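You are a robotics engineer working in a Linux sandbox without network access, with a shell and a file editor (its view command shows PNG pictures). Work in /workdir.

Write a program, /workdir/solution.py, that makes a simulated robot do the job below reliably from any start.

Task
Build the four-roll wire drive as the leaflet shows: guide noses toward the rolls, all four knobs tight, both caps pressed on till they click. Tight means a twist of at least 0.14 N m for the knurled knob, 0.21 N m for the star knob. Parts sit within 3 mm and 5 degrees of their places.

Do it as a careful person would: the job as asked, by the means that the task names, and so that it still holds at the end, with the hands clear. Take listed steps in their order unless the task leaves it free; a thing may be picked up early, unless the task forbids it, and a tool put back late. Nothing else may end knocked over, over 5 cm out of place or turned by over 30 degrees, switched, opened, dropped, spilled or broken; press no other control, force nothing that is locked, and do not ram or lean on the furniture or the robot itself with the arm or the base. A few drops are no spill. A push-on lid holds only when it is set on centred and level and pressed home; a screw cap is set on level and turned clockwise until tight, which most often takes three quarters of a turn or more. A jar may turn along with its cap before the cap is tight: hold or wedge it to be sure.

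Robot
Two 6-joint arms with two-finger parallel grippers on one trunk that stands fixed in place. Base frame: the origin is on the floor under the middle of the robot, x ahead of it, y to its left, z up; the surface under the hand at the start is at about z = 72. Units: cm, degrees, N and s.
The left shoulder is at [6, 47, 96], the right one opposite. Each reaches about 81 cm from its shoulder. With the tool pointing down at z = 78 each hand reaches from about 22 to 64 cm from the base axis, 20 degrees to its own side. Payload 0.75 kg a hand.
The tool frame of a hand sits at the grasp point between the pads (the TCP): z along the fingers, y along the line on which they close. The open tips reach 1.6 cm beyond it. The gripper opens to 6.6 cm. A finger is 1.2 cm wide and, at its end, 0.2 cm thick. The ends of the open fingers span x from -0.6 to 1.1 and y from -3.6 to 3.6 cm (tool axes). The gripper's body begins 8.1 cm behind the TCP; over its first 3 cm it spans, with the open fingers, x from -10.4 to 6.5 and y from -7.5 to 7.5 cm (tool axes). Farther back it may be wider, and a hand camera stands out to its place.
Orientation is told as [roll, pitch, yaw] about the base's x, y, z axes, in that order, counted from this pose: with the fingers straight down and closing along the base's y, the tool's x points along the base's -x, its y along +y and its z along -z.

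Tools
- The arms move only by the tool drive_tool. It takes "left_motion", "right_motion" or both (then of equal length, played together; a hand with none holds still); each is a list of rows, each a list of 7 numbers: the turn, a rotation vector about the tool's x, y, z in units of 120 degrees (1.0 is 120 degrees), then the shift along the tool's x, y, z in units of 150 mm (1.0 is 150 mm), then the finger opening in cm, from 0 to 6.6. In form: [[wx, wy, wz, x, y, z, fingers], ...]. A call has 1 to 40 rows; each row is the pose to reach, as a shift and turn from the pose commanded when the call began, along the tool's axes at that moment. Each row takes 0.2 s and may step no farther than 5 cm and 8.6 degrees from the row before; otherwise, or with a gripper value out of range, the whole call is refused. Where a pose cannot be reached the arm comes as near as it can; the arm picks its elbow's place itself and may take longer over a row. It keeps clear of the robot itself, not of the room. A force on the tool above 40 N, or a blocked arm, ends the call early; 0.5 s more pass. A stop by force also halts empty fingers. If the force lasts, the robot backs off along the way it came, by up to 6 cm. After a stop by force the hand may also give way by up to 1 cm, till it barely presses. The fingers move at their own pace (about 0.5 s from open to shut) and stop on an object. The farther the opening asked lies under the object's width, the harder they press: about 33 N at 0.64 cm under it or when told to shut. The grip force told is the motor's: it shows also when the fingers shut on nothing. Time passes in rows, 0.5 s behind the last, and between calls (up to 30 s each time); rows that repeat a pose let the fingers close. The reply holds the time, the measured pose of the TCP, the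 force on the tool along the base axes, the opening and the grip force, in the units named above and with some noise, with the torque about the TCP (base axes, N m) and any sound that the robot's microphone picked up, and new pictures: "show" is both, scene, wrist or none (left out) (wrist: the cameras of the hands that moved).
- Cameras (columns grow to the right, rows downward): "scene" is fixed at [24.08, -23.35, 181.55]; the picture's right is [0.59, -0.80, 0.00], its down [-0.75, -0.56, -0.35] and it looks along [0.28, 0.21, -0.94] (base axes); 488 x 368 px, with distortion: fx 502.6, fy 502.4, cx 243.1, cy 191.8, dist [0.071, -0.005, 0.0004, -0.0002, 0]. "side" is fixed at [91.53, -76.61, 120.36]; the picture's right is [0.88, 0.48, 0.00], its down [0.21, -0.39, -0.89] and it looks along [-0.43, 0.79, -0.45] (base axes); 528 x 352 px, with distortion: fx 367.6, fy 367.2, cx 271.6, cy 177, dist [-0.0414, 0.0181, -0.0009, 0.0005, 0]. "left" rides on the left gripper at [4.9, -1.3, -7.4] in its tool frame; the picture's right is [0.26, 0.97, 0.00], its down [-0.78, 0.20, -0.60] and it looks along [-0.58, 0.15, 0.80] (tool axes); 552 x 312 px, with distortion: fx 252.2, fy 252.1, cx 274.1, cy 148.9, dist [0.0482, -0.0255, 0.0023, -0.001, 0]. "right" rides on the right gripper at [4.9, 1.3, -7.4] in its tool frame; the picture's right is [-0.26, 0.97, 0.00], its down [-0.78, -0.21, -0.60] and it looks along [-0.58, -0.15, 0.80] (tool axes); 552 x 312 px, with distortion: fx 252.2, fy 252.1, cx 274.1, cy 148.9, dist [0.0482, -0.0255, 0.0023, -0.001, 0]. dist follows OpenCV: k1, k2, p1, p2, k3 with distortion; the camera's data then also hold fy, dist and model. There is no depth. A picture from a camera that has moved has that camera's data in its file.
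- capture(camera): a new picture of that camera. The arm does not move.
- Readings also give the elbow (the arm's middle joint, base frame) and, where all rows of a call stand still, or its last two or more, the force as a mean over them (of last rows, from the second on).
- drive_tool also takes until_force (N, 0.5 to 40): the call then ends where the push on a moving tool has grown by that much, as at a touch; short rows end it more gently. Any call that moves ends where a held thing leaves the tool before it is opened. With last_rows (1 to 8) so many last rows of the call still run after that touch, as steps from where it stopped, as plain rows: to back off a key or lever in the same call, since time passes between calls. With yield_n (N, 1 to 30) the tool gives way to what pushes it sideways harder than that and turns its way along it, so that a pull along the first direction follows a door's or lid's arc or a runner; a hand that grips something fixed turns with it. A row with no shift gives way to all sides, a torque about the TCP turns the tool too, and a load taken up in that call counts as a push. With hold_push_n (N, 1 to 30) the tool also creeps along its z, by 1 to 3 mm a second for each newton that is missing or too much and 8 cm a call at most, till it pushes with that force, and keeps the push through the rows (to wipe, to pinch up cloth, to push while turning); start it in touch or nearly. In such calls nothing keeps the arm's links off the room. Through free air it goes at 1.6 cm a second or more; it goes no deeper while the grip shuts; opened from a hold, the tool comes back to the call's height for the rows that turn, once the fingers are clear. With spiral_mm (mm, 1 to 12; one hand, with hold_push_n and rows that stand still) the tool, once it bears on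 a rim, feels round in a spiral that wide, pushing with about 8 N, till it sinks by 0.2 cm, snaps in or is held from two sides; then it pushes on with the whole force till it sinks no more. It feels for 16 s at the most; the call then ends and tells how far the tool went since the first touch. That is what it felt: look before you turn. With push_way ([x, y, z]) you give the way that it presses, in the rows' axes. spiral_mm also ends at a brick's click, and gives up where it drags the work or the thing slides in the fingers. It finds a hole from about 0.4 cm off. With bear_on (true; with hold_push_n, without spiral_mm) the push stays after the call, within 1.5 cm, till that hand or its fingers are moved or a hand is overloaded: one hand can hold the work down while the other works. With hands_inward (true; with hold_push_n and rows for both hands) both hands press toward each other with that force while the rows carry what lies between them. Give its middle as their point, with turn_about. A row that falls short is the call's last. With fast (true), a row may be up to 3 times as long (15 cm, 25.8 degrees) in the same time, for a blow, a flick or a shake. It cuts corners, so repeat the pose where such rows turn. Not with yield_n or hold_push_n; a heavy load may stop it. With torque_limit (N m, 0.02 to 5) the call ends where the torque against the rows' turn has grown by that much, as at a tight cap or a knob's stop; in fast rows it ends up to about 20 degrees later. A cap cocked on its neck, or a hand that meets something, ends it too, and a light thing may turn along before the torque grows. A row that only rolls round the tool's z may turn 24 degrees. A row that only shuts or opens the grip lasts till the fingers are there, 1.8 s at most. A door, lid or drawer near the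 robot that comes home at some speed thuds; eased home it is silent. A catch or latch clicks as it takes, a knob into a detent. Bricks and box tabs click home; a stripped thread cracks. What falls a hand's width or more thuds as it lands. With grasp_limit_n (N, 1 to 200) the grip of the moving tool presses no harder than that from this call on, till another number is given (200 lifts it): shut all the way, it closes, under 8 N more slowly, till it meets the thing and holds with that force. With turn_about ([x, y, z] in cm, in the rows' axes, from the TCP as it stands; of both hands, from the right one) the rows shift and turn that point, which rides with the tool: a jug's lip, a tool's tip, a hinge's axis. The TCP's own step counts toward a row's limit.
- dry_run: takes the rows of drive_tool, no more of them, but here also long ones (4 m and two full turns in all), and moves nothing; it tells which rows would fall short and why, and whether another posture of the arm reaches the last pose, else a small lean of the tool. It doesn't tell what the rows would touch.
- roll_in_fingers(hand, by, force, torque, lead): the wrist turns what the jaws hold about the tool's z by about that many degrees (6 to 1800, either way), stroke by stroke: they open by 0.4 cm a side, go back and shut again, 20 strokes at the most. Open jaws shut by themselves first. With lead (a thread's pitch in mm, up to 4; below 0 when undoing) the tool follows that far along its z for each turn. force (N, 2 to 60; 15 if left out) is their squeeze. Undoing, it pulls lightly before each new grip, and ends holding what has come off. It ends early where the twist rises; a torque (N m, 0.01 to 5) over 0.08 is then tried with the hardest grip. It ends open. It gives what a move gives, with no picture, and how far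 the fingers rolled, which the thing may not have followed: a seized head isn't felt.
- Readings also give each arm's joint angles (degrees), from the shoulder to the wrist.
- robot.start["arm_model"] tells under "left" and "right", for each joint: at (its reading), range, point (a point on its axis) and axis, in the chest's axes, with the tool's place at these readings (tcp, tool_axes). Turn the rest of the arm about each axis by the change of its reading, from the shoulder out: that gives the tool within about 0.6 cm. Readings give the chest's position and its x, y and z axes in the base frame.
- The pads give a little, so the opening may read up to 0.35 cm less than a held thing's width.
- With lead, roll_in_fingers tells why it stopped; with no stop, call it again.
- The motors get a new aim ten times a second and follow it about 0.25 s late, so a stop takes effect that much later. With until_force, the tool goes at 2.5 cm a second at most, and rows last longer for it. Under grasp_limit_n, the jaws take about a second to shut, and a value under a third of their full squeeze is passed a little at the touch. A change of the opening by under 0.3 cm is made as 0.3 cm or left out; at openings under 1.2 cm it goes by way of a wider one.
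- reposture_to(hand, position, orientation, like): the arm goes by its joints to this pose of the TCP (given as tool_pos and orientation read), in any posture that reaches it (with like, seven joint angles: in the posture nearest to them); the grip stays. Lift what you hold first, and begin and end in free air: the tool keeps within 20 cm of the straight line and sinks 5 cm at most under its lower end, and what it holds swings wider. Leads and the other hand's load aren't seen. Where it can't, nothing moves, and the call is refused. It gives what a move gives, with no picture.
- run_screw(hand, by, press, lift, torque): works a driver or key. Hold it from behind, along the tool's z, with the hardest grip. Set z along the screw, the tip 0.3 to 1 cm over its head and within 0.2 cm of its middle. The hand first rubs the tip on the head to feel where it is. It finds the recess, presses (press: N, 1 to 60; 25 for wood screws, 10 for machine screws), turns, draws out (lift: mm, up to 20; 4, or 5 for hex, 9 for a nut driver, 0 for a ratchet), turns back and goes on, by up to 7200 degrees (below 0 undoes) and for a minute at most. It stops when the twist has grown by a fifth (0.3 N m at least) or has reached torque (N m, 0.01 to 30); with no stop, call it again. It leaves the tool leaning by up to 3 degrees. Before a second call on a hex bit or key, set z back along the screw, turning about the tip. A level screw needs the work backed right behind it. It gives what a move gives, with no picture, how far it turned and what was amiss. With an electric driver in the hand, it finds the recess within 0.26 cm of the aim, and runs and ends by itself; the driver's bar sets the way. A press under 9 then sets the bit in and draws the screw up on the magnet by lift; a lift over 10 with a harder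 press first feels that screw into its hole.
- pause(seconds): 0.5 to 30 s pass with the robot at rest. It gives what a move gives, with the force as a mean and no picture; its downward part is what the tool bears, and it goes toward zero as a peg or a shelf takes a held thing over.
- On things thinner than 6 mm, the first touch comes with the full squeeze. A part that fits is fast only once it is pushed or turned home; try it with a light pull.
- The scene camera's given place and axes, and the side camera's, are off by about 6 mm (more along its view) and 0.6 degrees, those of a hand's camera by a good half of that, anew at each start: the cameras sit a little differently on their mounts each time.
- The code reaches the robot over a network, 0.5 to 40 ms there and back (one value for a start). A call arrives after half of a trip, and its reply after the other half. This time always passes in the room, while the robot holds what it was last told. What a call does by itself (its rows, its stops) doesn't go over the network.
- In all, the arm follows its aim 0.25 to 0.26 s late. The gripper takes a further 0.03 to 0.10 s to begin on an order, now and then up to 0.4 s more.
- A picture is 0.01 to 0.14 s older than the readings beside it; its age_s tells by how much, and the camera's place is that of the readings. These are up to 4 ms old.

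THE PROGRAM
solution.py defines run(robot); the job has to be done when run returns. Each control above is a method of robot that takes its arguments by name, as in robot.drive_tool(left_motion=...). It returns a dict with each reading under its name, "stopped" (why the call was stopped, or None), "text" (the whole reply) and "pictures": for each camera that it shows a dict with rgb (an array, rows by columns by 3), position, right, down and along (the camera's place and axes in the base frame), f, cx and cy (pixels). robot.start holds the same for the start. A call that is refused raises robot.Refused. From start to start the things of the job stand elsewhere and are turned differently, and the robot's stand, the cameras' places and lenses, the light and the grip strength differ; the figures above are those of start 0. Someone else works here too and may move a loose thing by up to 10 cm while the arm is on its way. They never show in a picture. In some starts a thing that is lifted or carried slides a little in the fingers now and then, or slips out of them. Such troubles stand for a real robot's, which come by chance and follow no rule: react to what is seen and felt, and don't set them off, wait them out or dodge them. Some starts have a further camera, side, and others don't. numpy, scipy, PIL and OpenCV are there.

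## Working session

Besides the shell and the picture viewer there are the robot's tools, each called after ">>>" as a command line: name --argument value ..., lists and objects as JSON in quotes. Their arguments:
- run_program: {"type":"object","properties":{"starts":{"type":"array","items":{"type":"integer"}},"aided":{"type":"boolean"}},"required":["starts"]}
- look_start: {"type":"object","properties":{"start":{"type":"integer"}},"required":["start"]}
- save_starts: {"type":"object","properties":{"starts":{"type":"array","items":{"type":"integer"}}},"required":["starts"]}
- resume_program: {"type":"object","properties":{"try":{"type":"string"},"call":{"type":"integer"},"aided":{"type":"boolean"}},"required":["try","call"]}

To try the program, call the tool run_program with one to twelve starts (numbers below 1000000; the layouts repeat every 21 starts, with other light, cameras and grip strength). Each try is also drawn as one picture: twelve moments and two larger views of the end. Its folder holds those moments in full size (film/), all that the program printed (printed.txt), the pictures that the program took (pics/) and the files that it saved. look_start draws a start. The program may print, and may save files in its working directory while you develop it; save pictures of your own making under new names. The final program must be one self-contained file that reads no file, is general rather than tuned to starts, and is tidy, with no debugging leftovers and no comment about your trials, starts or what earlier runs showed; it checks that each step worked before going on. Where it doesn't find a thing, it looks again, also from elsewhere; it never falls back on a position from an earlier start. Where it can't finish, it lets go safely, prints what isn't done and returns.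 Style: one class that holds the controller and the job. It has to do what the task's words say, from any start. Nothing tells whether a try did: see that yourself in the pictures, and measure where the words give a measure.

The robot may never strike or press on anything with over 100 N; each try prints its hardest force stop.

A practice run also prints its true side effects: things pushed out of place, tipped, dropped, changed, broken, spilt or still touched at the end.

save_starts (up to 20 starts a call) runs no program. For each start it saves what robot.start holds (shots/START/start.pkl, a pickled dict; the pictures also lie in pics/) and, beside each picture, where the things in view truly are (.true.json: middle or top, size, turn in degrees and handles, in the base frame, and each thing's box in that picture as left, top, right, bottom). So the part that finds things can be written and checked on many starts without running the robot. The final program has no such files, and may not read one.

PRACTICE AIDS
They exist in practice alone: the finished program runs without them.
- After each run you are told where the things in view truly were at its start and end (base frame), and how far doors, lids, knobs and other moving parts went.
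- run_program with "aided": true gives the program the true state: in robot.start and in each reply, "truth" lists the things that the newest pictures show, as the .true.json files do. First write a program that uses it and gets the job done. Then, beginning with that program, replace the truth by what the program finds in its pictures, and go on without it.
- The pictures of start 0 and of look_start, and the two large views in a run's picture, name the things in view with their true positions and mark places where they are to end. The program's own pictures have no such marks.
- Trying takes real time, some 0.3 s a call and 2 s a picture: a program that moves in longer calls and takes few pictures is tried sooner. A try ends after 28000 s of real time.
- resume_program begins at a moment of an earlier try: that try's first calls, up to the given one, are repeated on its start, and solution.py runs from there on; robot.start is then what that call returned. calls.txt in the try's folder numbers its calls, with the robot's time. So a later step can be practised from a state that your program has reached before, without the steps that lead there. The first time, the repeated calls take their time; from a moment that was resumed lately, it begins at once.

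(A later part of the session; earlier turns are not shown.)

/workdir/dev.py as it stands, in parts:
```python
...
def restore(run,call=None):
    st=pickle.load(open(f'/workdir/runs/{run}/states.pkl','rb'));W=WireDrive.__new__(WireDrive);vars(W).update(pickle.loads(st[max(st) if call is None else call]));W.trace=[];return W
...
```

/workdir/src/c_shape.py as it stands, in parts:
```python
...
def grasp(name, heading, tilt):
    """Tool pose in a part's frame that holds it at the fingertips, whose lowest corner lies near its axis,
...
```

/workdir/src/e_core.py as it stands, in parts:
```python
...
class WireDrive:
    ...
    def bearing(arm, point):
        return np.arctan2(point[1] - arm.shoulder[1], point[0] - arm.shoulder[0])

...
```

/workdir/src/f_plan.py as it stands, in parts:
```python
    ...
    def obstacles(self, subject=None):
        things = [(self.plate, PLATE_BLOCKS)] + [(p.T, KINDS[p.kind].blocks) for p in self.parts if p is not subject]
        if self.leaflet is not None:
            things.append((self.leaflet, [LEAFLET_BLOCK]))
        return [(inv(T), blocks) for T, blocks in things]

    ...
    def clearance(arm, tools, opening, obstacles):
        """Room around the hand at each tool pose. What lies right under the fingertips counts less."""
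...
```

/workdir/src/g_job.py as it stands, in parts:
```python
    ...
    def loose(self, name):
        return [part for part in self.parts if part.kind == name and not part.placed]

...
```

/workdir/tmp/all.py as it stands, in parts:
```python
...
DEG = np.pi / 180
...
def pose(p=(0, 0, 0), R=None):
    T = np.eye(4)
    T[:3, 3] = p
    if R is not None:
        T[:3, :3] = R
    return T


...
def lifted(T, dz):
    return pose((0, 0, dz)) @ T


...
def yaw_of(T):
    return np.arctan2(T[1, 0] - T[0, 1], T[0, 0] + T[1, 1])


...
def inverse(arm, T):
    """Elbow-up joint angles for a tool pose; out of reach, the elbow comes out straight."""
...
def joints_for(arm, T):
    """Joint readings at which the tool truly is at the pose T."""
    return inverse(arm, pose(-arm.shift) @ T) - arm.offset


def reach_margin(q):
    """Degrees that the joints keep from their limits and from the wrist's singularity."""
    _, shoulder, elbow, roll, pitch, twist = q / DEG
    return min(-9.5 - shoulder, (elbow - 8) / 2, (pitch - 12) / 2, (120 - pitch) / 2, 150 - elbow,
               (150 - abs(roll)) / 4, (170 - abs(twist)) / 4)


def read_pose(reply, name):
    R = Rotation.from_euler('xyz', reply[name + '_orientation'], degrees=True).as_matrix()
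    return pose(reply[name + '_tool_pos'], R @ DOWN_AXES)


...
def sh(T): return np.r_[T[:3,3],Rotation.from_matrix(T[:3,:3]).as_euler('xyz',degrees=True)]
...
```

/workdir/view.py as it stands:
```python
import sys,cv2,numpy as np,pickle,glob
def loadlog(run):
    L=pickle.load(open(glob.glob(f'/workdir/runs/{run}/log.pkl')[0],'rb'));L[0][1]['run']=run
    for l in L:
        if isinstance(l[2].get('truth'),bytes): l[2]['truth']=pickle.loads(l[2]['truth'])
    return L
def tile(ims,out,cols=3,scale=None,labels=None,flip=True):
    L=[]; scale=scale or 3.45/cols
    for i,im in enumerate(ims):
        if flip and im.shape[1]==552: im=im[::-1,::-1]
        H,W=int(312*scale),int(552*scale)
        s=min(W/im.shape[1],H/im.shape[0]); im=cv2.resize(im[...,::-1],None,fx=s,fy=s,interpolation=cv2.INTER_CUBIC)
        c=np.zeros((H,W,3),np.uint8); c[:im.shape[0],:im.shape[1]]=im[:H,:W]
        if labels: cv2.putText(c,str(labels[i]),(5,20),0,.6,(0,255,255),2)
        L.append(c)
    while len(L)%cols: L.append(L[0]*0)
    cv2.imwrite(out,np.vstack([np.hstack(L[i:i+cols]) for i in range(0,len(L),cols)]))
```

>>> run_program --starts '[40,41,42,43,44,45,46,47,48,49,50,51]' --aided true

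```text
start 40: the program ran to its end; ended at 1662 s after 548 calls; force stops 0; side effects: none; picture: runs/029_start40/film.png
truly, at the start (base frame, cm): motor pinion middle [42.2, 9.0, 72.5], turned -81.0 degrees; inlet wire guide middle [44.1, 19.9, 73.3], turned -107.0 degrees; middle wire guide middle [59.1, 32.2, 73.3], turned -112.0 degrees; outlet wire guide middle [68.5, 17.8, 73.3], turned -73.0 degrees; drive gear middle [50.9, 14.1, 72.5], turned -104.0 degrees; drive roll middle [35.3, 7.9, 72.6], turned -125.0 degrees; pressure arm middle [44.6, -19.0, 73.5], turned -81.0 degrees; pressure roll middle [40.1, -26.0, 72.6], turned -64.0 degrees; drive gear middle [62.1, 12.3, 72.5], turned -85.0 degrees; drive roll middle [56.7, 21.7, 72.6], turned -88.0 degrees; pressure arm middle [59.2, -20.4, 73.5], turned -82.0 degrees; pressure roll middle [48.8, -27.6, 72.6], turned -99.0 degrees; knurled knob middle [63.9, 18.2, 72.7], turned -72.0 degrees; star knob middle [54.9, -26.6, 73.0], turned -90.0 degrees; axle cap middle [47.3, -36.7, 72.7], turned -108.0 degrees; knurled knob middle [62.3, 25.3, 72.7], turned -97.0 degrees
truly, at the end (base frame, cm): 
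inlet guide: dropped
middle guide: dropped
middle guide: it is not where it was seen
outlet guide: dropped
motor pinion: dropped
drive gear: dropped
drive gear: dropped
drive roll: dropped
== mark 548 end t 1662.2

start 41: the program ran to its end; ended at 1026 s after 336 calls; force stops 0; side effects: wd gear1 on the floor; picture: runs/029_start41/film.png
truly, at the start (base frame, cm): motor pinion middle [34.1, 4.6, 72.5], turned -86.0 degrees; inlet wire guide middle [43.8, 25.4, 73.3], turned -78.0 degrees; middle wire guide middle [51.3, 28.3, 73.3], turned -53.0 degrees; outlet wire guide middle [54.5, 19.3, 73.3], turned -57.0 degrees; drive gear middle [43.8, 9.2, 72.5], turned -93.0 degrees; drive roll middle [36.1, 10.6, 72.6], turned -82.0 degrees; pressure arm middle [49.4, -18.9, 73.5], turned -94.0 degrees; pressure roll middle [36.7, -24.0, 72.6], turned -65.0 degrees; drive gear middle [55.5, 11.1, 72.5], turned -126.0 degrees; drive roll middle [47.5, 18.4, 72.6], turned -56.0 degrees; pressure arm middle [69.3, -19.8, 73.5], turned -84.0 degrees; pressure roll middle [53.3, -28.6, 72.6], turned -63.0 degrees; knurled knob middle [59.3, 21.6, 72.7], turned -71.0 degrees; star knob middle [68.7, -29.8, 73.0], turned -64.0 degrees; axle cap middle [59.0, -28.2, 72.7], turned -125.0 degrees; knurled knob middle [55.4, 32.7, 72.7], turned -103.0 degrees
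truly, at the end (base frame, cm): motor pinion middle [50.2, -4.5, 78.0], turned -149.0 degrees; inlet wire guide middle [54.0, 2.9, 78.8], turned -90.0 degrees; middle wire guide middle [54.0, -4.5, 78.8], turned -90.0 degrees; outlet wire guide middle [54.0, -11.9, 78.8], turned -90.0 degrees; drive gear middle [52.0, -0.9, 78.0], turned -84.0 degrees; drive roll middle [36.1, 10.6, 72.6], turned -82.0 degrees; pressure arm middle [49.4, -18.9, 73.5], turned -94.0 degrees; pressure roll middle [36.7, -24.0, 72.6], turned -65.0 degrees; drive roll middle [47.5, 18.4, 72.6], turned -56.0 degrees; pressure arm middle [69.3, -19.8, 73.5], turned -84.0 degrees; pressure roll middle [53.3, -28.6, 72.6], turned -63.0 degrees; knurled knob middle [59.3, 21.6, 72.7], turned -71.0 degrees; star knob middle [68.7, -29.8, 73.0], turned -64.0 degrees; axle cap middle [59.0, -28.2, 72.7], turned -125.0 degrees; knurled knob middle [55.4, 32.7, 72.7], turned -103.0 degrees; star knob middle [74.7, -35.2, 73.0], turned -87.0 degrees
drive gear: dropped
drive gear: it slipped out of the fingers
drive gear: dropped
drive gear: it is nowhere to be seen
drive gear: it is nowhere to be seen
== mark 336 end t 1025.9

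start 42: the program ran to its end; ended at 1181 s after 416 calls; force stops 0; side effects: wd nut0 on the floor; picture: runs/029_start42/film.png
truly, at the start (base frame, cm): motor pinion middle [39.8, 3.7, 72.5], turned -59.0 degrees; inlet wire guide middle [39.7, 26.4, 73.3], turned -64.0 degrees; middle wire guide middle [49.6, 26.6, 73.3], turned -71.0 degrees; outlet wire guide middle [58.3, 22.8, 73.3], turned -75.0 degrees; drive gear middle [54.9, 12.2, 72.5], turned -112.0 degrees; drive roll middle [45.6, 18.9, 72.6], turned -103.0 degrees; pressure arm middle [37.0, -8.6, 73.5], turned -90.0 degrees; pressure roll middle [37.9, -18.0, 72.6], turned -85.0 degrees; drive gear middle [63.5, 14.6, 72.5], turned -85.0 degrees; drive roll middle [69.0, 21.9, 72.6], turned -77.0 degrees; pressure arm middle [50.6, -20.1, 73.5], turned -81.0 degrees; pressure roll middle [56.1, -28.7, 72.6], turned -97.0 degrees; knurled knob middle [52.4, 22.1, 72.7], turned -87.0 degrees; star knob middle [62.7, -22.3, 73.0], turned -113.0 degrees; axle cap middle [51.3, -34.3, 72.7], turned -69.0 degrees; knurled knob middle [48.2, 38.4, 72.7], turned -73.0 degrees
truly, at the end (base frame, cm): motor pinion middle [50.2, -4.5, 78.0], turned -89.0 degrees; inlet wire guide middle [54.0, 2.8, 78.8], turned -89.0 degrees; middle wire guide middle [54.0, -4.5, 78.8], turned 90.0 degrees; outlet wire guide middle [54.0, -11.8, 78.8], turned -90.0 degrees; drive gear middle [52.0, -8.1, 78.0], turned -87.0 degrees; drive roll middle [52.0, -0.9, 79.1], turned -34.0 degrees; pressure arm middle [37.0, -8.6, 73.5], turned -90.0 degrees; pressure roll middle [37.9, -18.0, 72.6], turned -85.0 degrees; drive gear middle [51.9, -0.9, 78.0], turned -123.0 degrees; drive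 roll middle [52.0, -8.1, 79.1], turned -59.0 degrees; pressure arm middle [50.6, -20.1, 73.5], turned -81.0 degrees; pressure roll middle [56.1, -28.7, 72.6], turned -97.0 degrees; knurled knob middle [2.8, 19.3, 0.7], turned -51.0 degrees; star knob middle [62.7, -22.3, 73.0], turned -113.0 degrees; axle cap middle [51.3, -34.3, 72.7], turned -69.0 degrees; knurled knob middle [52.0, -0.9, 81.1], turned -50.0 degrees
motor pinion: it slipped out of the fingers
motor pinion: it slipped out of the fingers
knurled knob: dropped
knurled knob: it is nowhere to be seen
knurled knob: it is nowhere to be seen
== mark 416 end t 1180.5

start 43: the program ran to its end; ended at 1385 s after 477 calls; force stops 0; side effects: none; picture: runs/029_start43/film.png
truly, at the start (base frame, cm): motor pinion middle [41.4, 8.5, 72.5], turned -122.0 degrees; inlet wire guide middle [47.3, 25.6, 73.3], turned -117.0 degrees; middle wire guide middle [60.6, 30.2, 73.3], turned -117.0 degrees; outlet wire guide middle [66.7, 23.1, 73.3], turned -84.0 degrees; drive gear middle [49.9, 10.0, 72.5], turned -122.0 degrees; drive roll middle [43.2, 18.1, 72.6], turned -63.0 degrees; pressure arm middle [47.0, -19.7, 73.5], turned -68.0 degrees; pressure roll middle [35.5, -19.2, 72.6], turned -80.0 degrees; drive gear middle [62.7, 13.2, 72.5], turned -70.0 degrees; drive roll middle [54.3, 19.3, 72.6], turned -70.0 degrees; pressure arm middle [64.7, -21.9, 73.5], turned -74.0 degrees; pressure roll middle [44.2, -29.6, 72.6], turned -91.0 degrees; knurled knob middle [62.6, 21.3, 72.7], turned -111.0 degrees; star knob middle [55.2, -23.8, 73.0], turned -91.0 degrees; axle cap middle [58.3, -38.9, 72.7], turned -80.0 degrees; knurled knob middle [46.9, 32.0, 72.7], turned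 -106.0 degrees
truly, at the end (base frame, cm): motor pinion middle [50.2, -4.5, 78.0], turned -151.0 degrees; inlet wire guide middle [54.0, 2.9, 78.8], turned -89.0 degrees; middle wire guide middle [54.1, -4.5, 78.9], turned 90.0 degrees; outlet wire guide middle [54.0, -11.9, 78.8], turned -90.0 degrees; drive gear middle [52.0, -8.1, 78.0], turned -117.0 degrees; drive roll middle [52.0, -0.9, 79.1], turned 1.0 degrees; pressure arm middle [47.0, -19.7, 73.5], turned -68.0 degrees; pressure roll middle [35.5, -19.2, 72.6], turned -80.0 degrees; drive gear middle [52.0, -0.9, 78.0], turned -149.0 degrees; drive roll middle [52.0, -8.1, 79.1], turned -119.0 degrees; pressure arm middle [64.7, -21.9, 73.5], turned -74.0 degrees; pressure roll middle [44.2, -29.6, 72.6], turned -91.0 degrees; knurled knob middle [52.0, -0.9, 81.1], turned 6.0 degrees; star knob middle [55.2, -23.8, 73.0], turned -91.0 degrees; axle cap middle [58.3, -38.9, 72.7], turned -80.0 degrees; knurled knob middle [52.2, -4.8, 79.1], turned 72.0 degrees
knurled knob: dropped
knurled knob: dropped
knurled knob: the fingers did not get down beside it
knurled knob: the fingers did not get down beside it
knurled knob: the fingers did not get down beside it
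knurled knob: the fingers did not get down beside it
knurled knob: the fingers did not get down beside it
knurled knob: the fingers did not get down beside it
knurled knob: the fingers did not get down beside it
knurled knob: the fingers did not get down beside it
knurled knob: the fingers did not get down beside it
== mark 477 end t 1384.9

start 44: the program ran to its end; ended at 1645 s after 553 calls; force stops 0; side effects: none; picture: runs/029_start44/film.png
truly, at the start (base frame, cm): motor pinion middle [35.9, 5.4, 72.5], turned -99.0 degrees; inlet wire guide middle [55.7, 19.1, 73.3], turned -59.0 degrees; middle wire guide middle [48.8, 26.0, 73.3], turned -110.0 degrees; outlet wire guide middle [51.5, 20.0, 73.3], turned -82.0 degrees; drive gear middle [55.2, 12.5, 72.5], turned -99.0 degrees; drive roll middle [35.7, 12.0, 72.6], turned -112.0 degrees; pressure arm middle [46.0, -19.8, 73.5], turned -60.0 degrees; pressure roll middle [39.9, -27.8, 72.6], turned -93.0 degrees; drive gear middle [64.2, 14.7, 72.5], turned -73.0 degrees; drive roll middle [43.8, 9.5, 72.6], turned -61.0 degrees; pressure arm middle [62.2, -22.2, 73.5], turned -81.0 degrees; pressure roll middle [46.4, -29.8, 72.6], turned -67.0 degrees; knurled knob middle [61.7, 24.4, 72.7], turned -58.0 degrees; star knob middle [60.9, -27.7, 73.0], turned -89.0 degrees; axle cap middle [40.7, -36.4, 72.7], turned -105.0 degrees; knurled knob middle [68.5, 24.7, 72.7], turned -74.0 degrees
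truly, at the end (base frame, cm): motor pinion middle [50.2, -4.5, 78.0], turned -145.0 degrees; inlet wire guide middle [54.0, 2.9, 78.8], turned -90.0 degrees; middle wire guide middle [54.0, -4.5, 78.8], turned -90.0 degrees; outlet wire guide middle [54.0, -11.9, 78.8], turned -90.0 degrees; drive gear middle [52.0, -0.9, 78.0], turned -65.0 degrees; drive roll middle [51.9, -0.9, 79.1], turned -94.0 degrees; pressure arm middle [59.5, -0.9, 79.0], turned -88.0 degrees; pressure roll middle [39.9, -27.8, 72.6], turned -93.0 degrees; drive gear middle [52.0, -8.1, 78.0], turned -155.0 degrees; drive roll middle [51.9, -8.1, 79.1], turned 10.0 degrees; pressure arm middle [57.8, -10.3, 78.6], turned 55.0 degrees; pressure roll middle [46.4, -29.8, 72.6], turned -67.0 degrees; knurled knob middle [52.0, -0.9, 81.1], turned -127.0 degrees; star knob middle [60.9, -27.7, 73.0], turned -89.0 degrees; axle cap middle [40.7, -36.4, 72.7], turned -105.0 degrees; knurled knob middle [52.0, -8.1, 81.1], turned 179.0 degrees
drive gear: it is not where it was seen
pressure arm: dropped
pressure arm: it slipped out of the fingers
pressure arm: it slipped out of the fingers
pressure arm: dropped
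pressure arm: the fingers did not get down beside it
pressure arm: the fingers did not get down beside it
pressure arm: the fingers did not get down beside it
pressure arm: the fingers did not get down beside it
pressure arm: the fingers did not get down beside it
pressure arm: the fingers did not get down beside it
pressure arm: the fingers did not get down beside it
pressure arm: the fingers did not get down beside it
== mark 553 end t 1644.9

start 45: the program ran to its end; ended at 1438 s after 493 calls; force stops 0; side effects: none; picture: runs/029_start45/film.png
truly, at the start (base frame, cm): motor pinion middle [33.6, 13.1, 72.5], turned -66.0 degrees; inlet wire guide middle [49.9, 37.9, 73.3], turned -117.0 degrees; middle wire guide middle [42.7, 24.8, 73.3], turned -73.0 degrees; outlet wire guide middle [73.0, 36.4, 73.3], turned -86.0 degrees; drive gear middle [51.5, 19.4, 72.5], turned -76.0 degrees; drive roll middle [37.4, 23.6, 72.6], turned -124.0 degrees; pressure arm middle [49.4, -10.5, 73.5], turned -99.0 degrees; pressure roll middle [38.6, -8.6, 72.6], turned -89.0 degrees; drive gear middle [59.7, 20.1, 72.5], turned -68.0 degrees; drive roll middle [51.6, 29.0, 72.6], turned -82.0 degrees; pressure arm middle [60.6, -11.2, 73.5], turned -82.0 degrees; pressure roll middle [55.2, -19.1, 72.6], turned -105.0 degrees; knurled knob middle [65.1, 33.2, 72.7], turned -121.0 degrees; star knob middle [64.1, -18.9, 73.0], turned -79.0 degrees; axle cap middle [62.8, -24.5, 72.7], turned -103.0 degrees; knurled knob middle [46.4, 45.1, 72.7], turned -95.0 degrees
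truly, at the end (base frame, cm): motor pinion middle [50.2, 5.5, 78.0], turned -90.0 degrees; inlet wire guide middle [54.0, 12.9, 78.8], turned -90.0 degrees; middle wire guide middle [55.3, 4.9, 78.5], turned -90.0 degrees; outlet wire guide middle [54.0, -1.9, 78.8], turned -90.0 degrees; drive gear middle [52.0, 9.1, 78.0], turned 138.0 degrees; drive roll middle [51.9, 1.9, 79.1], turned -174.0 degrees; pressure arm middle [49.4, -10.5, 73.5], turned -99.0 degrees; pressure roll middle [38.6, -8.6, 72.6], turned -89.0 degrees; drive gear middle [52.0, 1.9, 78.0], turned 127.0 degrees; drive roll middle [52.0, 9.1, 79.1], turned -13.0 degrees; pressure arm middle [60.6, -11.2, 73.5], turned -82.0 degrees; pressure roll middle [55.2, -19.1, 72.6], turned -105.0 degrees; knurled knob middle [52.0, 1.9, 81.1], turned -34.0 degrees; star knob middle [64.1, -18.9, 73.0], turned -79.0 degrees; axle cap middle [62.8, -24.5, 72.7], turned -103.0 degrees; knurled knob middle [52.0, 9.1, 81.1], turned -127.0 degrees
motor pinion: dropped
drive gear: dropped
drive gear: dropped
drive roll: dropped
drive roll: dropped
knurled knob: dropped
knurled knob: the hand was stopped on its way
knurled knob: dropped
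== mark 493 end t 1438.1

start 46: the program ran to its end; ended at 2363 s after 802 calls; force stops 0; side effects: none; picture: runs/029_start46/film.png
truly, at the start (base frame, cm): motor pinion middle [38.4, 8.1, 72.5], turned -73.0 degrees; inlet wire guide middle [59.8, 20.9, 73.3], turned -107.0 degrees; middle wire guide middle [48.8, 26.2, 73.3], turned -74.0 degrees; outlet wire guide middle [48.8, 19.8, 73.3], turned -119.0 degrees; drive gear middle [50.4, 13.7, 72.5], turned -109.0 degrees; drive roll middle [42.6, 15.5, 72.6], turned -58.0 degrees; pressure arm middle [43.6, -17.1, 73.5], turned -93.0 degrees; pressure roll middle [44.4, -28.5, 72.6], turned -97.0 degrees; drive gear middle [63.8, 14.1, 72.5], turned -90.0 degrees; drive roll middle [42.8, 21.9, 72.6], turned -90.0 degrees; pressure arm middle [55.0, -22.6, 73.5], turned -84.0 degrees; pressure roll middle [52.1, -30.0, 72.6], turned -101.0 degrees; knurled knob middle [66.3, 20.6, 72.7], turned -80.0 degrees; star knob middle [65.5, -24.8, 73.0], turned -88.0 degrees; axle cap middle [48.0, -38.7, 72.7], turned -99.0 degrees; knurled knob middle [62.1, 28.2, 72.7], turned -98.0 degrees
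truly, at the end (base frame, cm): motor pinion middle [50.2, -4.5, 78.0], turned -150.0 degrees; inlet wire guide middle [54.0, 2.9, 78.8], turned -89.0 degrees; middle wire guide middle [54.0, -4.5, 78.8], turned -90.0 degrees; outlet wire guide middle [54.0, -11.8, 78.8], turned -90.0 degrees; drive gear middle [52.0, -8.1, 78.0], turned -101.0 degrees; drive roll middle [52.0, -0.8, 79.1], turned 180.0 degrees; pressure arm middle [59.5, -8.1, 79.0], turned -89.0 degrees; pressure roll middle [56.0, -8.1, 79.1], turned 105.0 degrees; drive gear middle [52.0, -0.9, 78.0], turned -166.0 degrees; drive roll middle [52.0, -8.1, 79.1], turned 170.0 degrees; pressure arm middle [59.5, -0.9, 79.0], turned -88.0 degrees; pressure roll middle [56.0, -1.0, 79.1], turned -12.0 degrees; knurled knob middle [52.0, -8.1, 81.1], turned -171.0 degrees; star knob middle [62.8, -8.1, 80.2], turned -95.0 degrees; axle cap middle [56.0, -8.2, 80.5], turned -95.0 degrees; knurled knob middle [52.0, -0.9, 81.1], turned -155.0 degrees
motor pinion: it is not seen between the fingers
motor pinion: it is not where it was seen
drive roll: it slipped out of the fingers
pressure roll: dropped
axle cap: dropped
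axle cap: dropped
axle cap: the hand was stopped on its way
axle cap: the hand was stopped on its way
axle cap: the hand was stopped on its way
== mark 802 end t 2362.7

start 47: the program ran to its end; ended at 1466 s after 547 calls; force stops 0; side effects: none; picture: runs/029_start47/film.png
truly, at the start (base frame, cm): motor pinion middle [39.7, 0.8, 72.5], turned -80.0 degrees; inlet wire guide middle [53.4, 18.0, 73.3], turned -125.0 degrees; middle wire guide middle [52.4, 24.9, 73.3], turned -96.0 degrees; outlet wire guide middle [64.0, 27.6, 73.3], turned -108.0 degrees; drive gear middle [49.3, 11.6, 72.5], turned -76.0 degrees; drive roll middle [41.3, 10.2, 72.6], turned -79.0 degrees; pressure arm middle [46.0, -18.9, 73.5], turned -65.0 degrees; pressure roll middle [44.8, -31.9, 72.6], turned -73.0 degrees; drive gear middle [63.8, 11.9, 72.5], turned -109.0 degrees; drive roll middle [45.2, 20.2, 72.6], turned -84.0 degrees; pressure arm middle [57.6, -21.0, 73.5], turned -79.0 degrees; pressure roll middle [53.0, -27.2, 72.6], turned -104.0 degrees; knurled knob middle [59.6, 19.1, 72.7], turned -123.0 degrees; star knob middle [66.5, -25.3, 73.0], turned -92.0 degrees; axle cap middle [51.6, -39.9, 72.7], turned -92.0 degrees; knurled knob middle [69.2, 32.1, 72.7], turned -76.0 degrees
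truly, at the end (base frame, cm): motor pinion middle [50.3, -4.5, 78.0], turned -149.0 degrees; inlet wire guide middle [54.0, 2.8, 78.8], turned -90.0 degrees; middle wire guide middle [54.0, -4.5, 78.8], turned -90.0 degrees; outlet wire guide middle [54.0, -11.9, 78.8], turned -90.0 degrees; drive gear middle [51.9, -0.9, 78.0], turned -50.0 degrees; drive roll middle [52.0, -0.9, 79.1], turned 6.0 degrees; pressure arm middle [59.5, -8.1, 79.0], turned -89.0 degrees; pressure roll middle [94.9, -54.0, 74.0], turned 126.0 degrees; drive gear middle [52.0, -8.1, 78.0], turned 172.0 degrees; drive roll middle [52.0, -8.1, 79.1], turned 135.0 degrees; pressure arm middle [59.5, -0.9, 79.0], turned -92.0 degrees; pressure roll middle [56.1, -0.7, 79.1], turned 3.0 degrees; knurled knob middle [52.0, -0.9, 81.1], turned -173.0 degrees; star knob middle [62.8, -0.9, 80.2], turned 20.0 degrees; axle cap middle [51.6, -39.9, 72.7], turned -92.0 degrees; knurled knob middle [52.0, -8.1, 81.1], turned -117.0 degrees
pressure roll: dropped
pressure roll: dropped
pressure roll: it is nowhere to be seen
pressure roll: it is nowhere to be seen
== mark 547 end t 1466.2

start 48: the program ran to its end; ended at 1944 s after 714 calls; force stops 0; side effects: none; picture: runs/029_start48/film.png
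truly, at the start (base frame, cm): motor pinion middle [40.6, 14.3, 72.5], turned -81.0 degrees; inlet wire guide middle [61.1, 31.4, 73.3], turned -97.0 degrees; middle wire guide middle [48.7, 30.3, 73.3], turned -87.0 degrees; outlet wire guide middle [68.1, 30.9, 73.3], turned -78.0 degrees; drive gear middle [55.5, 15.7, 72.5], turned -89.0 degrees; drive roll middle [48.2, 16.1, 72.6], turned -108.0 degrees; pressure arm middle [37.2, -9.7, 73.5], turned -59.0 degrees; pressure roll middle [39.2, -18.9, 72.6], turned -102.0 degrees; drive gear middle [52.9, 9.1, 72.5], turned -105.0 degrees; drive roll middle [56.6, 22.4, 72.6], turned -73.0 degrees; pressure arm middle [53.4, -24.3, 73.5], turned -106.0 degrees; pressure roll middle [43.5, -26.7, 72.6], turned -119.0 degrees; knurled knob middle [62.1, 24.7, 72.7], turned -99.0 degrees; star knob middle [65.5, -29.6, 73.0], turned -72.0 degrees; axle cap middle [40.1, -34.5, 72.7], turned -119.0 degrees; knurled knob middle [57.0, 37.0, 72.7], turned -58.0 degrees
truly, at the end (base frame, cm): motor pinion middle [50.2, -4.5, 78.0], turned 30.0 degrees; inlet wire guide middle [54.0, 2.9, 78.8], turned -91.0 degrees; middle wire guide middle [54.0, -4.5, 78.8], turned -90.0 degrees; outlet wire guide middle [54.0, -11.9, 78.8], turned -90.0 degrees; drive gear middle [52.0, -0.9, 78.0], turned -89.0 degrees; drive roll middle [52.0, -0.9, 79.1], turned -43.0 degrees; pressure arm middle [59.5, -8.1, 79.0], turned -89.0 degrees; pressure roll middle [56.0, -0.7, 79.1], turned 149.0 degrees; drive gear middle [51.9, -8.1, 78.0], turned -91.0 degrees; drive roll middle [51.9, -8.1, 79.1], turned -106.0 degrees; pressure arm middle [59.5, -0.9, 79.0], turned -92.0 degrees; pressure roll middle [56.0, -8.2, 79.1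], turned -161.0 degrees; knurled knob middle [52.0, -0.9, 81.0], turned 104.0 degrees; star knob middle [62.8, -0.9, 80.2], turned -101.0 degrees; axle cap middle [56.0, -0.8, 80.5], turned -13.0 degrees; knurled knob middle [52.0, -8.1, 81.1], turned -56.0 degrees
pressure arm: it did not go onto its place
right hand: the hand was stopped on its way
pressure arm: it is not where it was seen
pressure roll: dropped
pressure roll: it slipped out of the fingers
pressure roll: dropped
axle cap: dropped
axle cap: the fingers did not get down beside it
axle cap: the fingers did not get down beside it
axle cap: dropped
== mark 714 end t 1943.9

start 49: the program ran to its end; ended at 503 s after 183 calls; force stops 0; side effects: none; picture: runs/029_start49/film.png
truly, at the start (base frame, cm): motor pinion middle [48.0, 14.2, 72.5], turned -55.0 degrees; inlet wire guide middle [41.6, 24.5, 73.3], turned -65.0 degrees; middle wire guide middle [62.6, 31.1, 73.3], turned -67.0 degrees; outlet wire guide middle [68.8, 31.4, 73.3], turned -116.0 degrees; drive gear middle [55.2, 9.7, 72.5], turned -91.0 degrees; drive roll middle [41.1, 17.4, 72.6], turned -102.0 degrees; pressure arm middle [39.0, -7.8, 73.5], turned -88.0 degrees; pressure roll middle [37.2, -26.2, 72.6], turned -102.0 degrees; drive gear middle [62.6, 14.4, 72.5], turned -89.0 degrees; drive roll middle [55.8, 22.5, 72.6], turned -91.0 degrees; pressure arm middle [56.2, -19.5, 73.5], turned -98.0 degrees; pressure roll middle [50.6, -29.7, 72.6], turned -69.0 degrees; knurled knob middle [64.2, 22.1, 72.7], turned -81.0 degrees; star knob middle [63.0, -24.7, 73.0], turned -81.0 degrees; axle cap middle [57.6, -28.5, 72.7], turned -83.0 degrees; knurled knob middle [54.1, 34.6, 72.7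], turned -81.0 degrees
truly, at the end (base frame, cm): motor pinion middle [50.2, -4.5, 78.0], turned 28.0 degrees; inlet wire guide middle [54.0, 2.8, 78.8], turned -90.0 degrees; middle wire guide middle [54.0, -4.5, 78.8], turned -90.0 degrees; outlet wire guide middle [54.0, -11.8, 78.8], turned -90.0 degrees; drive gear middle [52.0, -0.9, 78.0], turned -88.0 degrees; drive roll middle [41.1, 17.4, 72.6], turned -102.0 degrees; pressure arm middle [39.0, -7.8, 73.5], turned -88.0 degrees; pressure roll middle [37.2, -26.2, 72.6], turned -102.0 degrees; drive gear middle [70.0, 10.7, 72.5], turned -97.0 degrees; drive roll middle [55.8, 22.5, 72.6], turned -91.0 degrees; pressure arm middle [56.2, -19.5, 73.5], turned -98.0 degrees; pressure roll middle [50.6, -29.7, 72.6], turned -69.0 degrees; knurled knob middle [64.2, 22.1, 72.7], turned -81.0 degrees; star knob middle [63.0, -24.7, 73.0], turned -81.0 degrees; axle cap middle [57.6, -28.5, 72.7], turned -83.0 degrees; knurled knob middle [54.1, 34.6, 72.7], turned -81.0 degrees
drive gear: it is not seen between the fingers
drive gear: it is not where it was seen
drive gear: no hand can get at it
drive gear: no hand can get at it
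drive gear: no hand can get at it
drive gear: no hand can get at it
drive gear: no hand can get at it
drive gear: no hand can get at it
drive gear: no hand can get at it
drive gear: no hand can get at it
drive gear: no hand can get at it
drive gear: no hand can get at it
== mark 183 end t 493.5

start 50: the program ran to its end; ended at 2321 s after 791 calls; force stops 0; side effects: none; picture: runs/029_start50/film.png
truly, at the start (base frame, cm): motor pinion middle [36.7, 10.7, 72.5], turned -79.0 degrees; inlet wire guide middle [60.7, 31.3, 73.3], turned -85.0 degrees; middle wire guide middle [65.4, 16.5, 73.3], turned -63.0 degrees; outlet wire guide middle [65.6, 30.4, 73.3], turned -86.0 degrees; drive gear middle [42.7, 4.9, 72.5], turned -87.0 degrees; drive roll middle [37.0, 17.8, 72.6], turned -112.0 degrees; pressure arm middle [36.9, -7.7, 73.5], turned -106.0 degrees; pressure roll middle [47.1, -26.7, 72.6], turned -106.0 degrees; drive gear middle [56.7, 10.2, 72.5], turned -106.0 degrees; drive roll middle [45.5, 17.6, 72.6], turned -63.0 degrees; pressure arm middle [60.5, -23.3, 73.5], turned -93.0 degrees; pressure roll middle [54.8, -29.9, 72.6], turned -92.0 degrees; knurled knob middle [55.3, 16.5, 72.7], turned -53.0 degrees; star knob middle [62.9, -28.9, 73.0], turned -84.0 degrees; axle cap middle [61.6, -34.6, 72.7], turned -104.0 degrees; knurled knob middle [71.4, 28.8, 72.7], turned -52.0 degrees
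truly, at the end (base frame, cm): motor pinion middle [50.2, -4.5, 78.0], turned -151.0 degrees; inlet wire guide middle [54.0, 2.8, 78.8], turned -90.0 degrees; middle wire guide middle [54.0, -4.5, 78.8], turned 90.0 degrees; outlet wire guide middle [54.0, -11.9, 78.8], turned -90.0 degrees; drive gear middle [52.0, -0.9, 78.0], turned -49.0 degrees; drive roll middle [52.0, -0.9, 79.1], turned 124.0 degrees; pressure arm middle [59.5, -8.1, 79.0], turned -89.0 degrees; pressure roll middle [56.1, -0.7, 79.1], turned 133.0 degrees; drive gear middle [52.0, -8.1, 78.0], turned -67.0 degrees; drive roll middle [52.0, -8.1, 79.1], turned -2.0 degrees; pressure arm middle [59.5, -0.9, 79.0], turned -92.0 degrees; pressure roll middle [56.0, -8.1, 79.1], turned -29.0 degrees; knurled knob middle [52.0, -0.9, 81.1], turned -79.0 degrees; star knob middle [62.8, -8.1, 80.2], turned -76.0 degrees; axle cap middle [61.6, -34.6, 72.7], turned -104.0 degrees; knurled knob middle [52.0, -8.1, 81.1], turned -60.0 degrees
pressure arm: dropped
pressure arm: it slipped out of the fingers
pressure arm: dropped
star knob: dropped
star knob: it did not go onto its place
star knob: dropped
pressure roll: dropped
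pressure roll: dropped
== mark 791 end t 2320.6

start 51: the program ran to its end; ended at 2005 s after 650 calls; force stops 0; side effects: none; picture: runs/029_start51/film.png
truly, at the start (base frame, cm): motor pinion middle [42.8, 8.4, 72.5], turned -58.0 degrees; inlet wire guide middle [48.4, 27.8, 73.3], turned -100.0 degrees; middle wire guide middle [58.8, 30.3, 73.3], turned -102.0 degrees; outlet wire guide middle [49.5, 33.1, 73.3], turned -55.0 degrees; drive gear middle [53.1, 12.0, 72.5], turned -89.0 degrees; drive roll middle [45.1, 18.7, 72.6], turned -69.0 degrees; pressure arm middle [45.2, -22.6, 73.5], turned -83.0 degrees; pressure roll middle [43.2, -14.6, 72.6], turned -103.0 degrees; drive gear middle [61.9, 13.6, 72.5], turned -123.0 degrees; drive roll middle [51.8, 20.7, 72.6], turned -104.0 degrees; pressure arm middle [59.1, -19.5, 73.5], turned -97.0 degrees; pressure roll middle [51.1, -29.4, 72.6], turned -79.0 degrees; knurled knob middle [57.4, 22.6, 72.7], turned -71.0 degrees; star knob middle [66.4, -29.0, 73.0], turned -68.0 degrees; axle cap middle [44.9, -38.0, 72.7], turned -62.0 degrees; knurled knob middle [62.8, 27.1, 72.7], turned -73.0 degrees
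truly, at the end (base frame, cm): motor pinion middle [50.2, -4.5, 78.0], turned -89.0 degrees; inlet wire guide middle [54.0, 2.9, 78.8], turned -90.0 degrees; middle wire guide middle [54.0, -4.5, 78.8], turned 90.0 degrees; outlet wire guide middle [54.0, -11.8, 78.8], turned -90.0 degrees; drive gear middle [52.0, -0.9, 78.0], turned -77.0 degrees; drive roll middle [52.0, -8.1, 79.1], turned 152.0 degrees; pressure arm middle [59.5, -8.1, 79.0], turned -90.0 degrees; pressure roll middle [43.2, -14.6, 72.6], turned -103.0 degrees; drive gear middle [52.0, -8.1, 78.0], turned -123.0 degrees; drive roll middle [52.0, -0.9, 79.1], turned 121.0 degrees; pressure arm middle [59.5, -0.9, 79.0], turned -91.0 degrees; pressure roll middle [51.1, -29.4, 72.6], turned -79.0 degrees; knurled knob middle [52.0, -8.1, 81.1], turned 169.0 degrees; star knob middle [62.8, -0.9, 80.2], turned 13.0 degrees; axle cap middle [44.9, -38.0, 72.7], turned -62.0 degrees; knurled knob middle [52.0, -0.9, 81.1], turned -130.0 degrees
star knob: dropped
star knob: it has fallen where no hand can get at it
star knob: it is not where it was seen
star knob: it is not where it was seen
star knob: it is not where it was seen
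star knob: it is not where it was seen
star knob: it is not where it was seen
star knob: it is not where it was seen
star knob: no hand can get at it
star knob: no hand can get at it
star knob: no hand can get at it
star knob: no hand can get at it
== mark 650 end t 2005.2
```

```bash
cd /workdir && grep -nE "leaflet|SETBACK|plan |first|second|alone|survey" runs/029_start49/say.txt | tail -32 | cut -c1-170; cat > t95.py <<'E'
import dev
from dev import *
dev.say=lambda *a:None
W=restore('029_start49');p=W.loose('gear')[0];print(sh(p.T),sh(W.plate),W.leaflet[:3,3],np.degrees(yaw_of(W.leaflet)))
ob=W.obstacles(p);arm=W.left
for tilt in range(18,67,6):
    row=[]
    for h in range(-110,51,10):
        T=pose(p.T[:3,3])@grasp('gear',h*DEG,tilt*DEG)[0]
        row.append('%3.0f/%4.1f'%(reach_margin(joints_for(arm,T)),W.clearance(arm,[T],5.1,ob)[0]))
    print(tilt,' '.join(row))
E
python t95.py; ls runs/029_start49/my | tail -3
```

```text
60:[64 203s] plan middle right   1.00 1.00
61:[65 205s] second 0.88 88 [ 0.04  0.13 -0.19  0.00  0.00 -0.57]
80:[84 262s] first 0.79 55 0.45 [ 0.07  0.09 -0.19  0.00  0.00  0.47]
82:[84 262s] plan outlet left relay  0.81 0.81
83:[85 264s] second 0.79 110 [-0.00  0.03  0.06  0.00  0.00  0.96]
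92:[97 295s] first 0.88 48 0.41 [-0.01  0.06 -0.17  0.00  0.00 -0.96]
94:[97 295s] plan outlet right   1.09 1.09
95:[98 297s] second 0.81 93 [-0.01 -0.02  0.09  0.00  0.00 -0.56]
115:[119 349s] first 0.82 70 0.71 [  0.14   0.10   0.06   0.00   0.00 -27.17]
116:[119 349s] plan pinion left   0.95 0.96
117:[120 355s] second 0.85 104 [ 0.04 -0.01 -0.07  0.00  0.00  1.39]
139:[144 407s] first 0.99 70 0.83 [-0.14 -0.03  0.20  0.00  0.00  0.01]
140:[144 407s] plan gear left   0.89 0.89
141:[145 410s] second 0.03 104 [-0.01 -0.00  0.02  0.00  0.00  0.70]
142:[145 410s] alone 0.08 34 [-0.33 -0.31  0.00  0.00  0.00 -1.40]
143:[145 410s] SETBACK gear it is not seen between the fingers
144:[148 416s] first 0.12 70 0.0 [ 2.15 -1.67  0.21  0.00  0.00 -5.02]
145:[148 416s] SETBACK gear it is not where it was seen
146:[153 427s] survey left [41.49 25.08 92.34] 18 [0.99]
149:[156 447s] first 0.99 70 0.81 [0.06 0.18 0.22 0.00 0.00 0.06]
150:[156 447s] plan gear left   0.89 0.89
151:[157 450s] second 0.94 104 [ 0.00 -0.13 -0.22  0.00  0.00 -0.41]
176:[182 494s] SETBACK gear no hand can get at it
177:[182 494s] SETBACK gear no hand can get at it
178:[182 494s] SETBACK gear no hand can get at it
179:[182 494s] SETBACK gear no hand can get at it
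180:[182 494s] SETBACK gear no hand can get at it
181:[182 494s] SETBACK gear no hand can get at it
182:[182 494s] SETBACK gear no hand can get at it
183:[182 494s] SETBACK gear no hand can get at it
184:[182 494s] SETBACK gear no hand can get at it
185:[182 494s] SETBACK gear no hand can get at it
[69.27 11.30 72.16  0.00  0.00  3.63] [53.74 -3.97 77.42  0.00  0.00  0.48] [72.75  9.50 72.00] -1.5000000000000002
18 -11/-0.4 -11/ 0.1 -11/ 0.7 -11/ 0.8 -11/ 0.8 -11/ 0.8 -11/ 0.8 -11/ 0.8 -12/ 0.8 -11/ 0.4 -11/-0.0 -11/-0.0 -11/ 0.8 -11/ 0.8 -11/ 0.8 -11/ 0.8 -11/ 0.8
24 -12/-0.9 -12/-0.3 -12/ 0.5 -12/ 0.8 -12/ 0.8 -12/ 0.8 -12/ 0.8 -12/ 0.8 -12/ 0.8 -12/ 0.4 -12/-0.4 -12/-0.4 -12/ 0.3 -12/ 0.2 -12/ 0.2 -12/ 0.2 -12/ 0.2
30 -13/-1.5 -13/-0.7 -13/ 0.2 -13/ 0.8 -13/ 0.8 -13/ 0.8 -13/ 0.8 -13/ 0.8 -13/ 0.8 -13/ 0.2 -13/-0.4 -13/-0.9 -13/-0.1 -13/-0.8 -13/-0.8 -13/-0.8 -13/-0.8
36 -14/-2.0 -14/-1.2 -14/-0.1 -14/ 0.8 -14/ 0.8 -14/ 0.8 -14/ 0.8 -14/ 0.8 -14/ 0.8 -14/ 0.2 -14/-0.4 -14/-1.4 -14/-0.3 -14/-1.6 -14/-1.7 -14/-1.7 -14/-1.7
42 -15/-2.6 -15/-1.7 -15/-0.5 -15/ 0.7 -15/ 0.8 -16/ 0.8 -12/ 0.8  -6/ 0.8  -5/ 0.8  -6/ 0.4 -11/-0.7 -16/-1.4 -15/-0.8 -15/-1.7 -15/-2.8 -15/-2.8 -15/-2.7
48 -16/-3.2 -16/-2.2 -16/-1.0 -17/ 0.4 -17/ 0.8 -17/ 0.8  -5/ 0.8  -2/ 0.8  -1/ 0.8  -2/ 0.1  -5/-0.6 -13/-1.6 -17/-1.6 -17/-2.2 -16/-2.7 -16/-2.7 -16/-2.7
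54 -17/-3.8 -18/-2.7 -18/-1.4 -18/ 0.1 -19/ 0.2 -10/ 0.2  -3/ 0.6  -0/ 0.6  -4/ 0.6  -1/ 0.2  -3/-1.3  -8/-1.9 -19/-2.3 -18/-2.4 -18/-2.6 -18/-2.6 -17/-2.6
60 -19/-4.3 -19/-3.2 -20/-1.9 -20/-0.8 -20/-0.7  -8/-0.5  -3/-0.5  -1/-0.5  -6/-0.5  -1/-0.5  -2/-1.5  -7/-2.2 -21/-2.6 -20/-2.6 -20/-2.7 -19/-2.7 -19/-2.7
66 -20/-5.1 -21/-3.8 -21/-2.4 -22/-1.5 -22/-1.5  -9/-1.5  -4/-1.5  -1/-1.5  -8/-1.5  -1/-1.5  -3/-1.5  -8/-3.2 -22/-3.2 -22/-3.2 -21/-2.9 -21/-2.8 -20/-2.8
179_left.png
182_scene.png
183_scene.png
```

View /workdir/runs/029_start49/film.png

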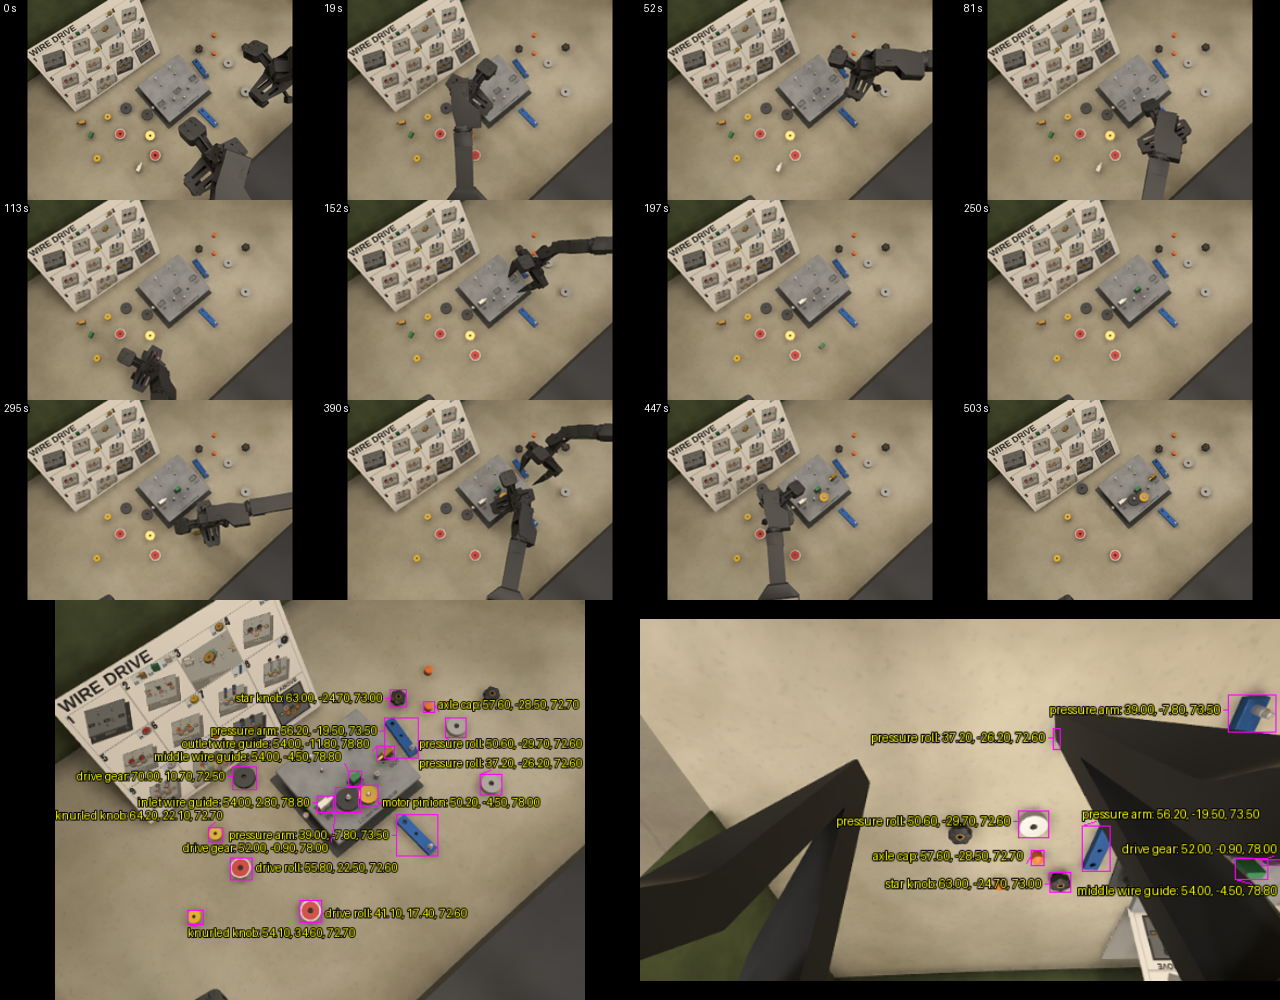

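```bash
cd /workdir && cat > t95.py <<'E'
import dev
from dev import *
dev.say=lambda *a:None
W=restore('029_start49');p=W.loose('gear')[0];L=loadlog('029_start49');m=L[0][2]['arm_model']['left']
print(m['range'],m['at']);arm=W.left;print(arm.links,arm.shoulder,arm.offset/DEG,arm.shift)
for i in (0,20,145): print(L[i][2]['left_joint angles'],inverse(arm,read_pose(L[i][2],'left'))/DEG)
b=W.bearing(arm,p.T[:3,3]);print(np.linalg.norm((p.T[:3,3]-arm.shoulder)[:2]))
for tilt in range(42,70,3):
    T=pose(p.T[:3,3])@grasp('gear',b,tilt*DEG)[0];print(tilt,joints_for(arm,T)/DEG,joints_for(arm,lifted(T,5))/DEG,W.clearance(arm,[T],5.1,W.obstacles(p)))
E
python t95.py; grep -h "out of reach" runs/029_*/say.txt | cut -c1-260 | head -12
```

```text
[[-175.0, 175.0], [-104.0, 70.0], [0.0, 0.0], [2.0, 178.0], [-175.0, 175.0], [-105.0, 126.0], [-175.0, 175.0]] [59.74, 10.26, 0.0, 73.16, 0.05, 97.8, 59.54]
(0, np.float64(30.587521965664365), np.float64(29.99969333176591), 0, 0, np.float64(19.974456187841508)) [ 5.99 46.99 95.98] [-0.62  0.32 -0.52  3.76  1.99  1.74] [-0.18 -0.08 -0.16]
[59.7, 10.3, 0.0, 73.2, 0.0, 97.8, 59.5] [-59.74 -68.53  61.90  -0.01  97.80 -59.54]
[22.8, -22.8, 0.0, 132.2, 3.8, 68.1, 14.7] [ -22.83 -101.66  120.99   -3.77   68.03  -14.75]
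[35.4, 57.4, 0.0, 62.8, -32.9, 33.5, 63.7] [-35.41 -21.49  51.67  33.03  33.36 -63.86]
72.65390618757122
42 [-28.64  -4.90  23.27  -3.97  27.84  -1.44] [-28.64 -11.38  26.60  -3.95  30.99  -1.46] [0.76]
45 [-28.64  -7.08  29.33  -4.05  20.96  -1.36] [-28.64 -13.54  32.51  -4.02  24.24  -1.39] [0.76]
48 [-28.64  -8.50  33.96  -4.18  14.75  -1.23] [-28.64 -15.03  37.20  -4.11  18.05  -1.30] [0.76]
51 [-28.64  -9.50  37.86  -4.44   8.84  -0.97] [-28.64 -16.14  41.23  -4.28  12.13  -1.13] [0.76]
54 [-28.63 -10.09  41.05  -5.23   3.25  -0.17] [-28.63 -16.87  44.60  -4.67   6.48  -0.73] [0.57]
57 [ -28.63  -10.34   43.65 -131.05   -1.81  125.64] [-28.63 -17.27  47.43  -6.42   1.06   1.01] [0.04]
60 [ -28.63  -10.31   45.75 -182.15    3.25  176.74] [ -28.63  -17.39   49.79 -179.92    0.22  174.51] [-0.48]
63 [ -28.63  -10.02   47.40 -182.89    8.20  177.49] [ -28.63  -17.26   51.73 -182.55    5.28  177.14] [-1.01]
66 [ -28.63   -9.49   48.64 -183.15   12.96  177.74] [ -28.63  -16.90   53.29 -183.01   10.20  177.60] [-1.53]
69 [ -28.62   -8.75   49.48 -183.27   17.54  177.86] [ -28.62  -16.33   54.47 -183.20   14.96  177.79] [-2.05]
[429 1236s] STOPPED None ["left hand out of reach, approached as far as the arm can: row 8 (row 8: the arm would meet the robot's body; short by 0.7 cm and 0.0 degrees)"]
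[430 1238s] STOPPED None ["left hand out of reach, approached as far as the arm can: row 21 (row 21: the arm would meet the robot's body; short by 1.1 cm and 0.0 degrees)"]
[656 1824s] STOPPED None ["left hand out of reach, approached as far as the arm can: row 21 (row 21: the arm would meet the robot's body; short by 1.2 cm and 0.0 degrees)"]
[657 1829s] STOPPED None ["left hand out of reach, approached as far as the arm can: row 15 (row 15: the arm would meet the robot's body; short by 1.8 cm and 0.0 degrees)"]
[702 2006s] STOPPED None ["left hand out of reach, approached as far as the arm can: row 21 (row 21: the arm would meet the robot's body; short by 1.4 cm and 0.0 degrees)"]
[703 2011s] STOPPED None ["left hand out of reach, approached as far as the arm can: row 15 (row 15: the arm would meet the robot's body; short by 1.5 cm and 0.0 degrees)"]
[748 2189s] STOPPED None ["left hand out of reach, approached as far as the arm can: row 21 (row 21: the arm would meet the robot's body; short by 1.6 cm and 0.0 degrees)"]
[749 2193s] STOPPED None ["left hand out of reach, approached as far as the arm can: row 15 (row 15: the arm would meet the robot's body; short by 1.7 cm and 0.0 degrees)"]
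[332 832s] STOPPED None ["right hand out of reach, approached as far as the arm can: row 6 (row 6: the arm would meet the robot's body; short by 0.8 cm and 0.0 degrees)"]
[333 834s] STOPPED None ["right hand out of reach, approached as far as the arm can: row 17 (row 17: the arm would meet the robot's body; short by 0.4 cm and 0.0 degrees)"]
```

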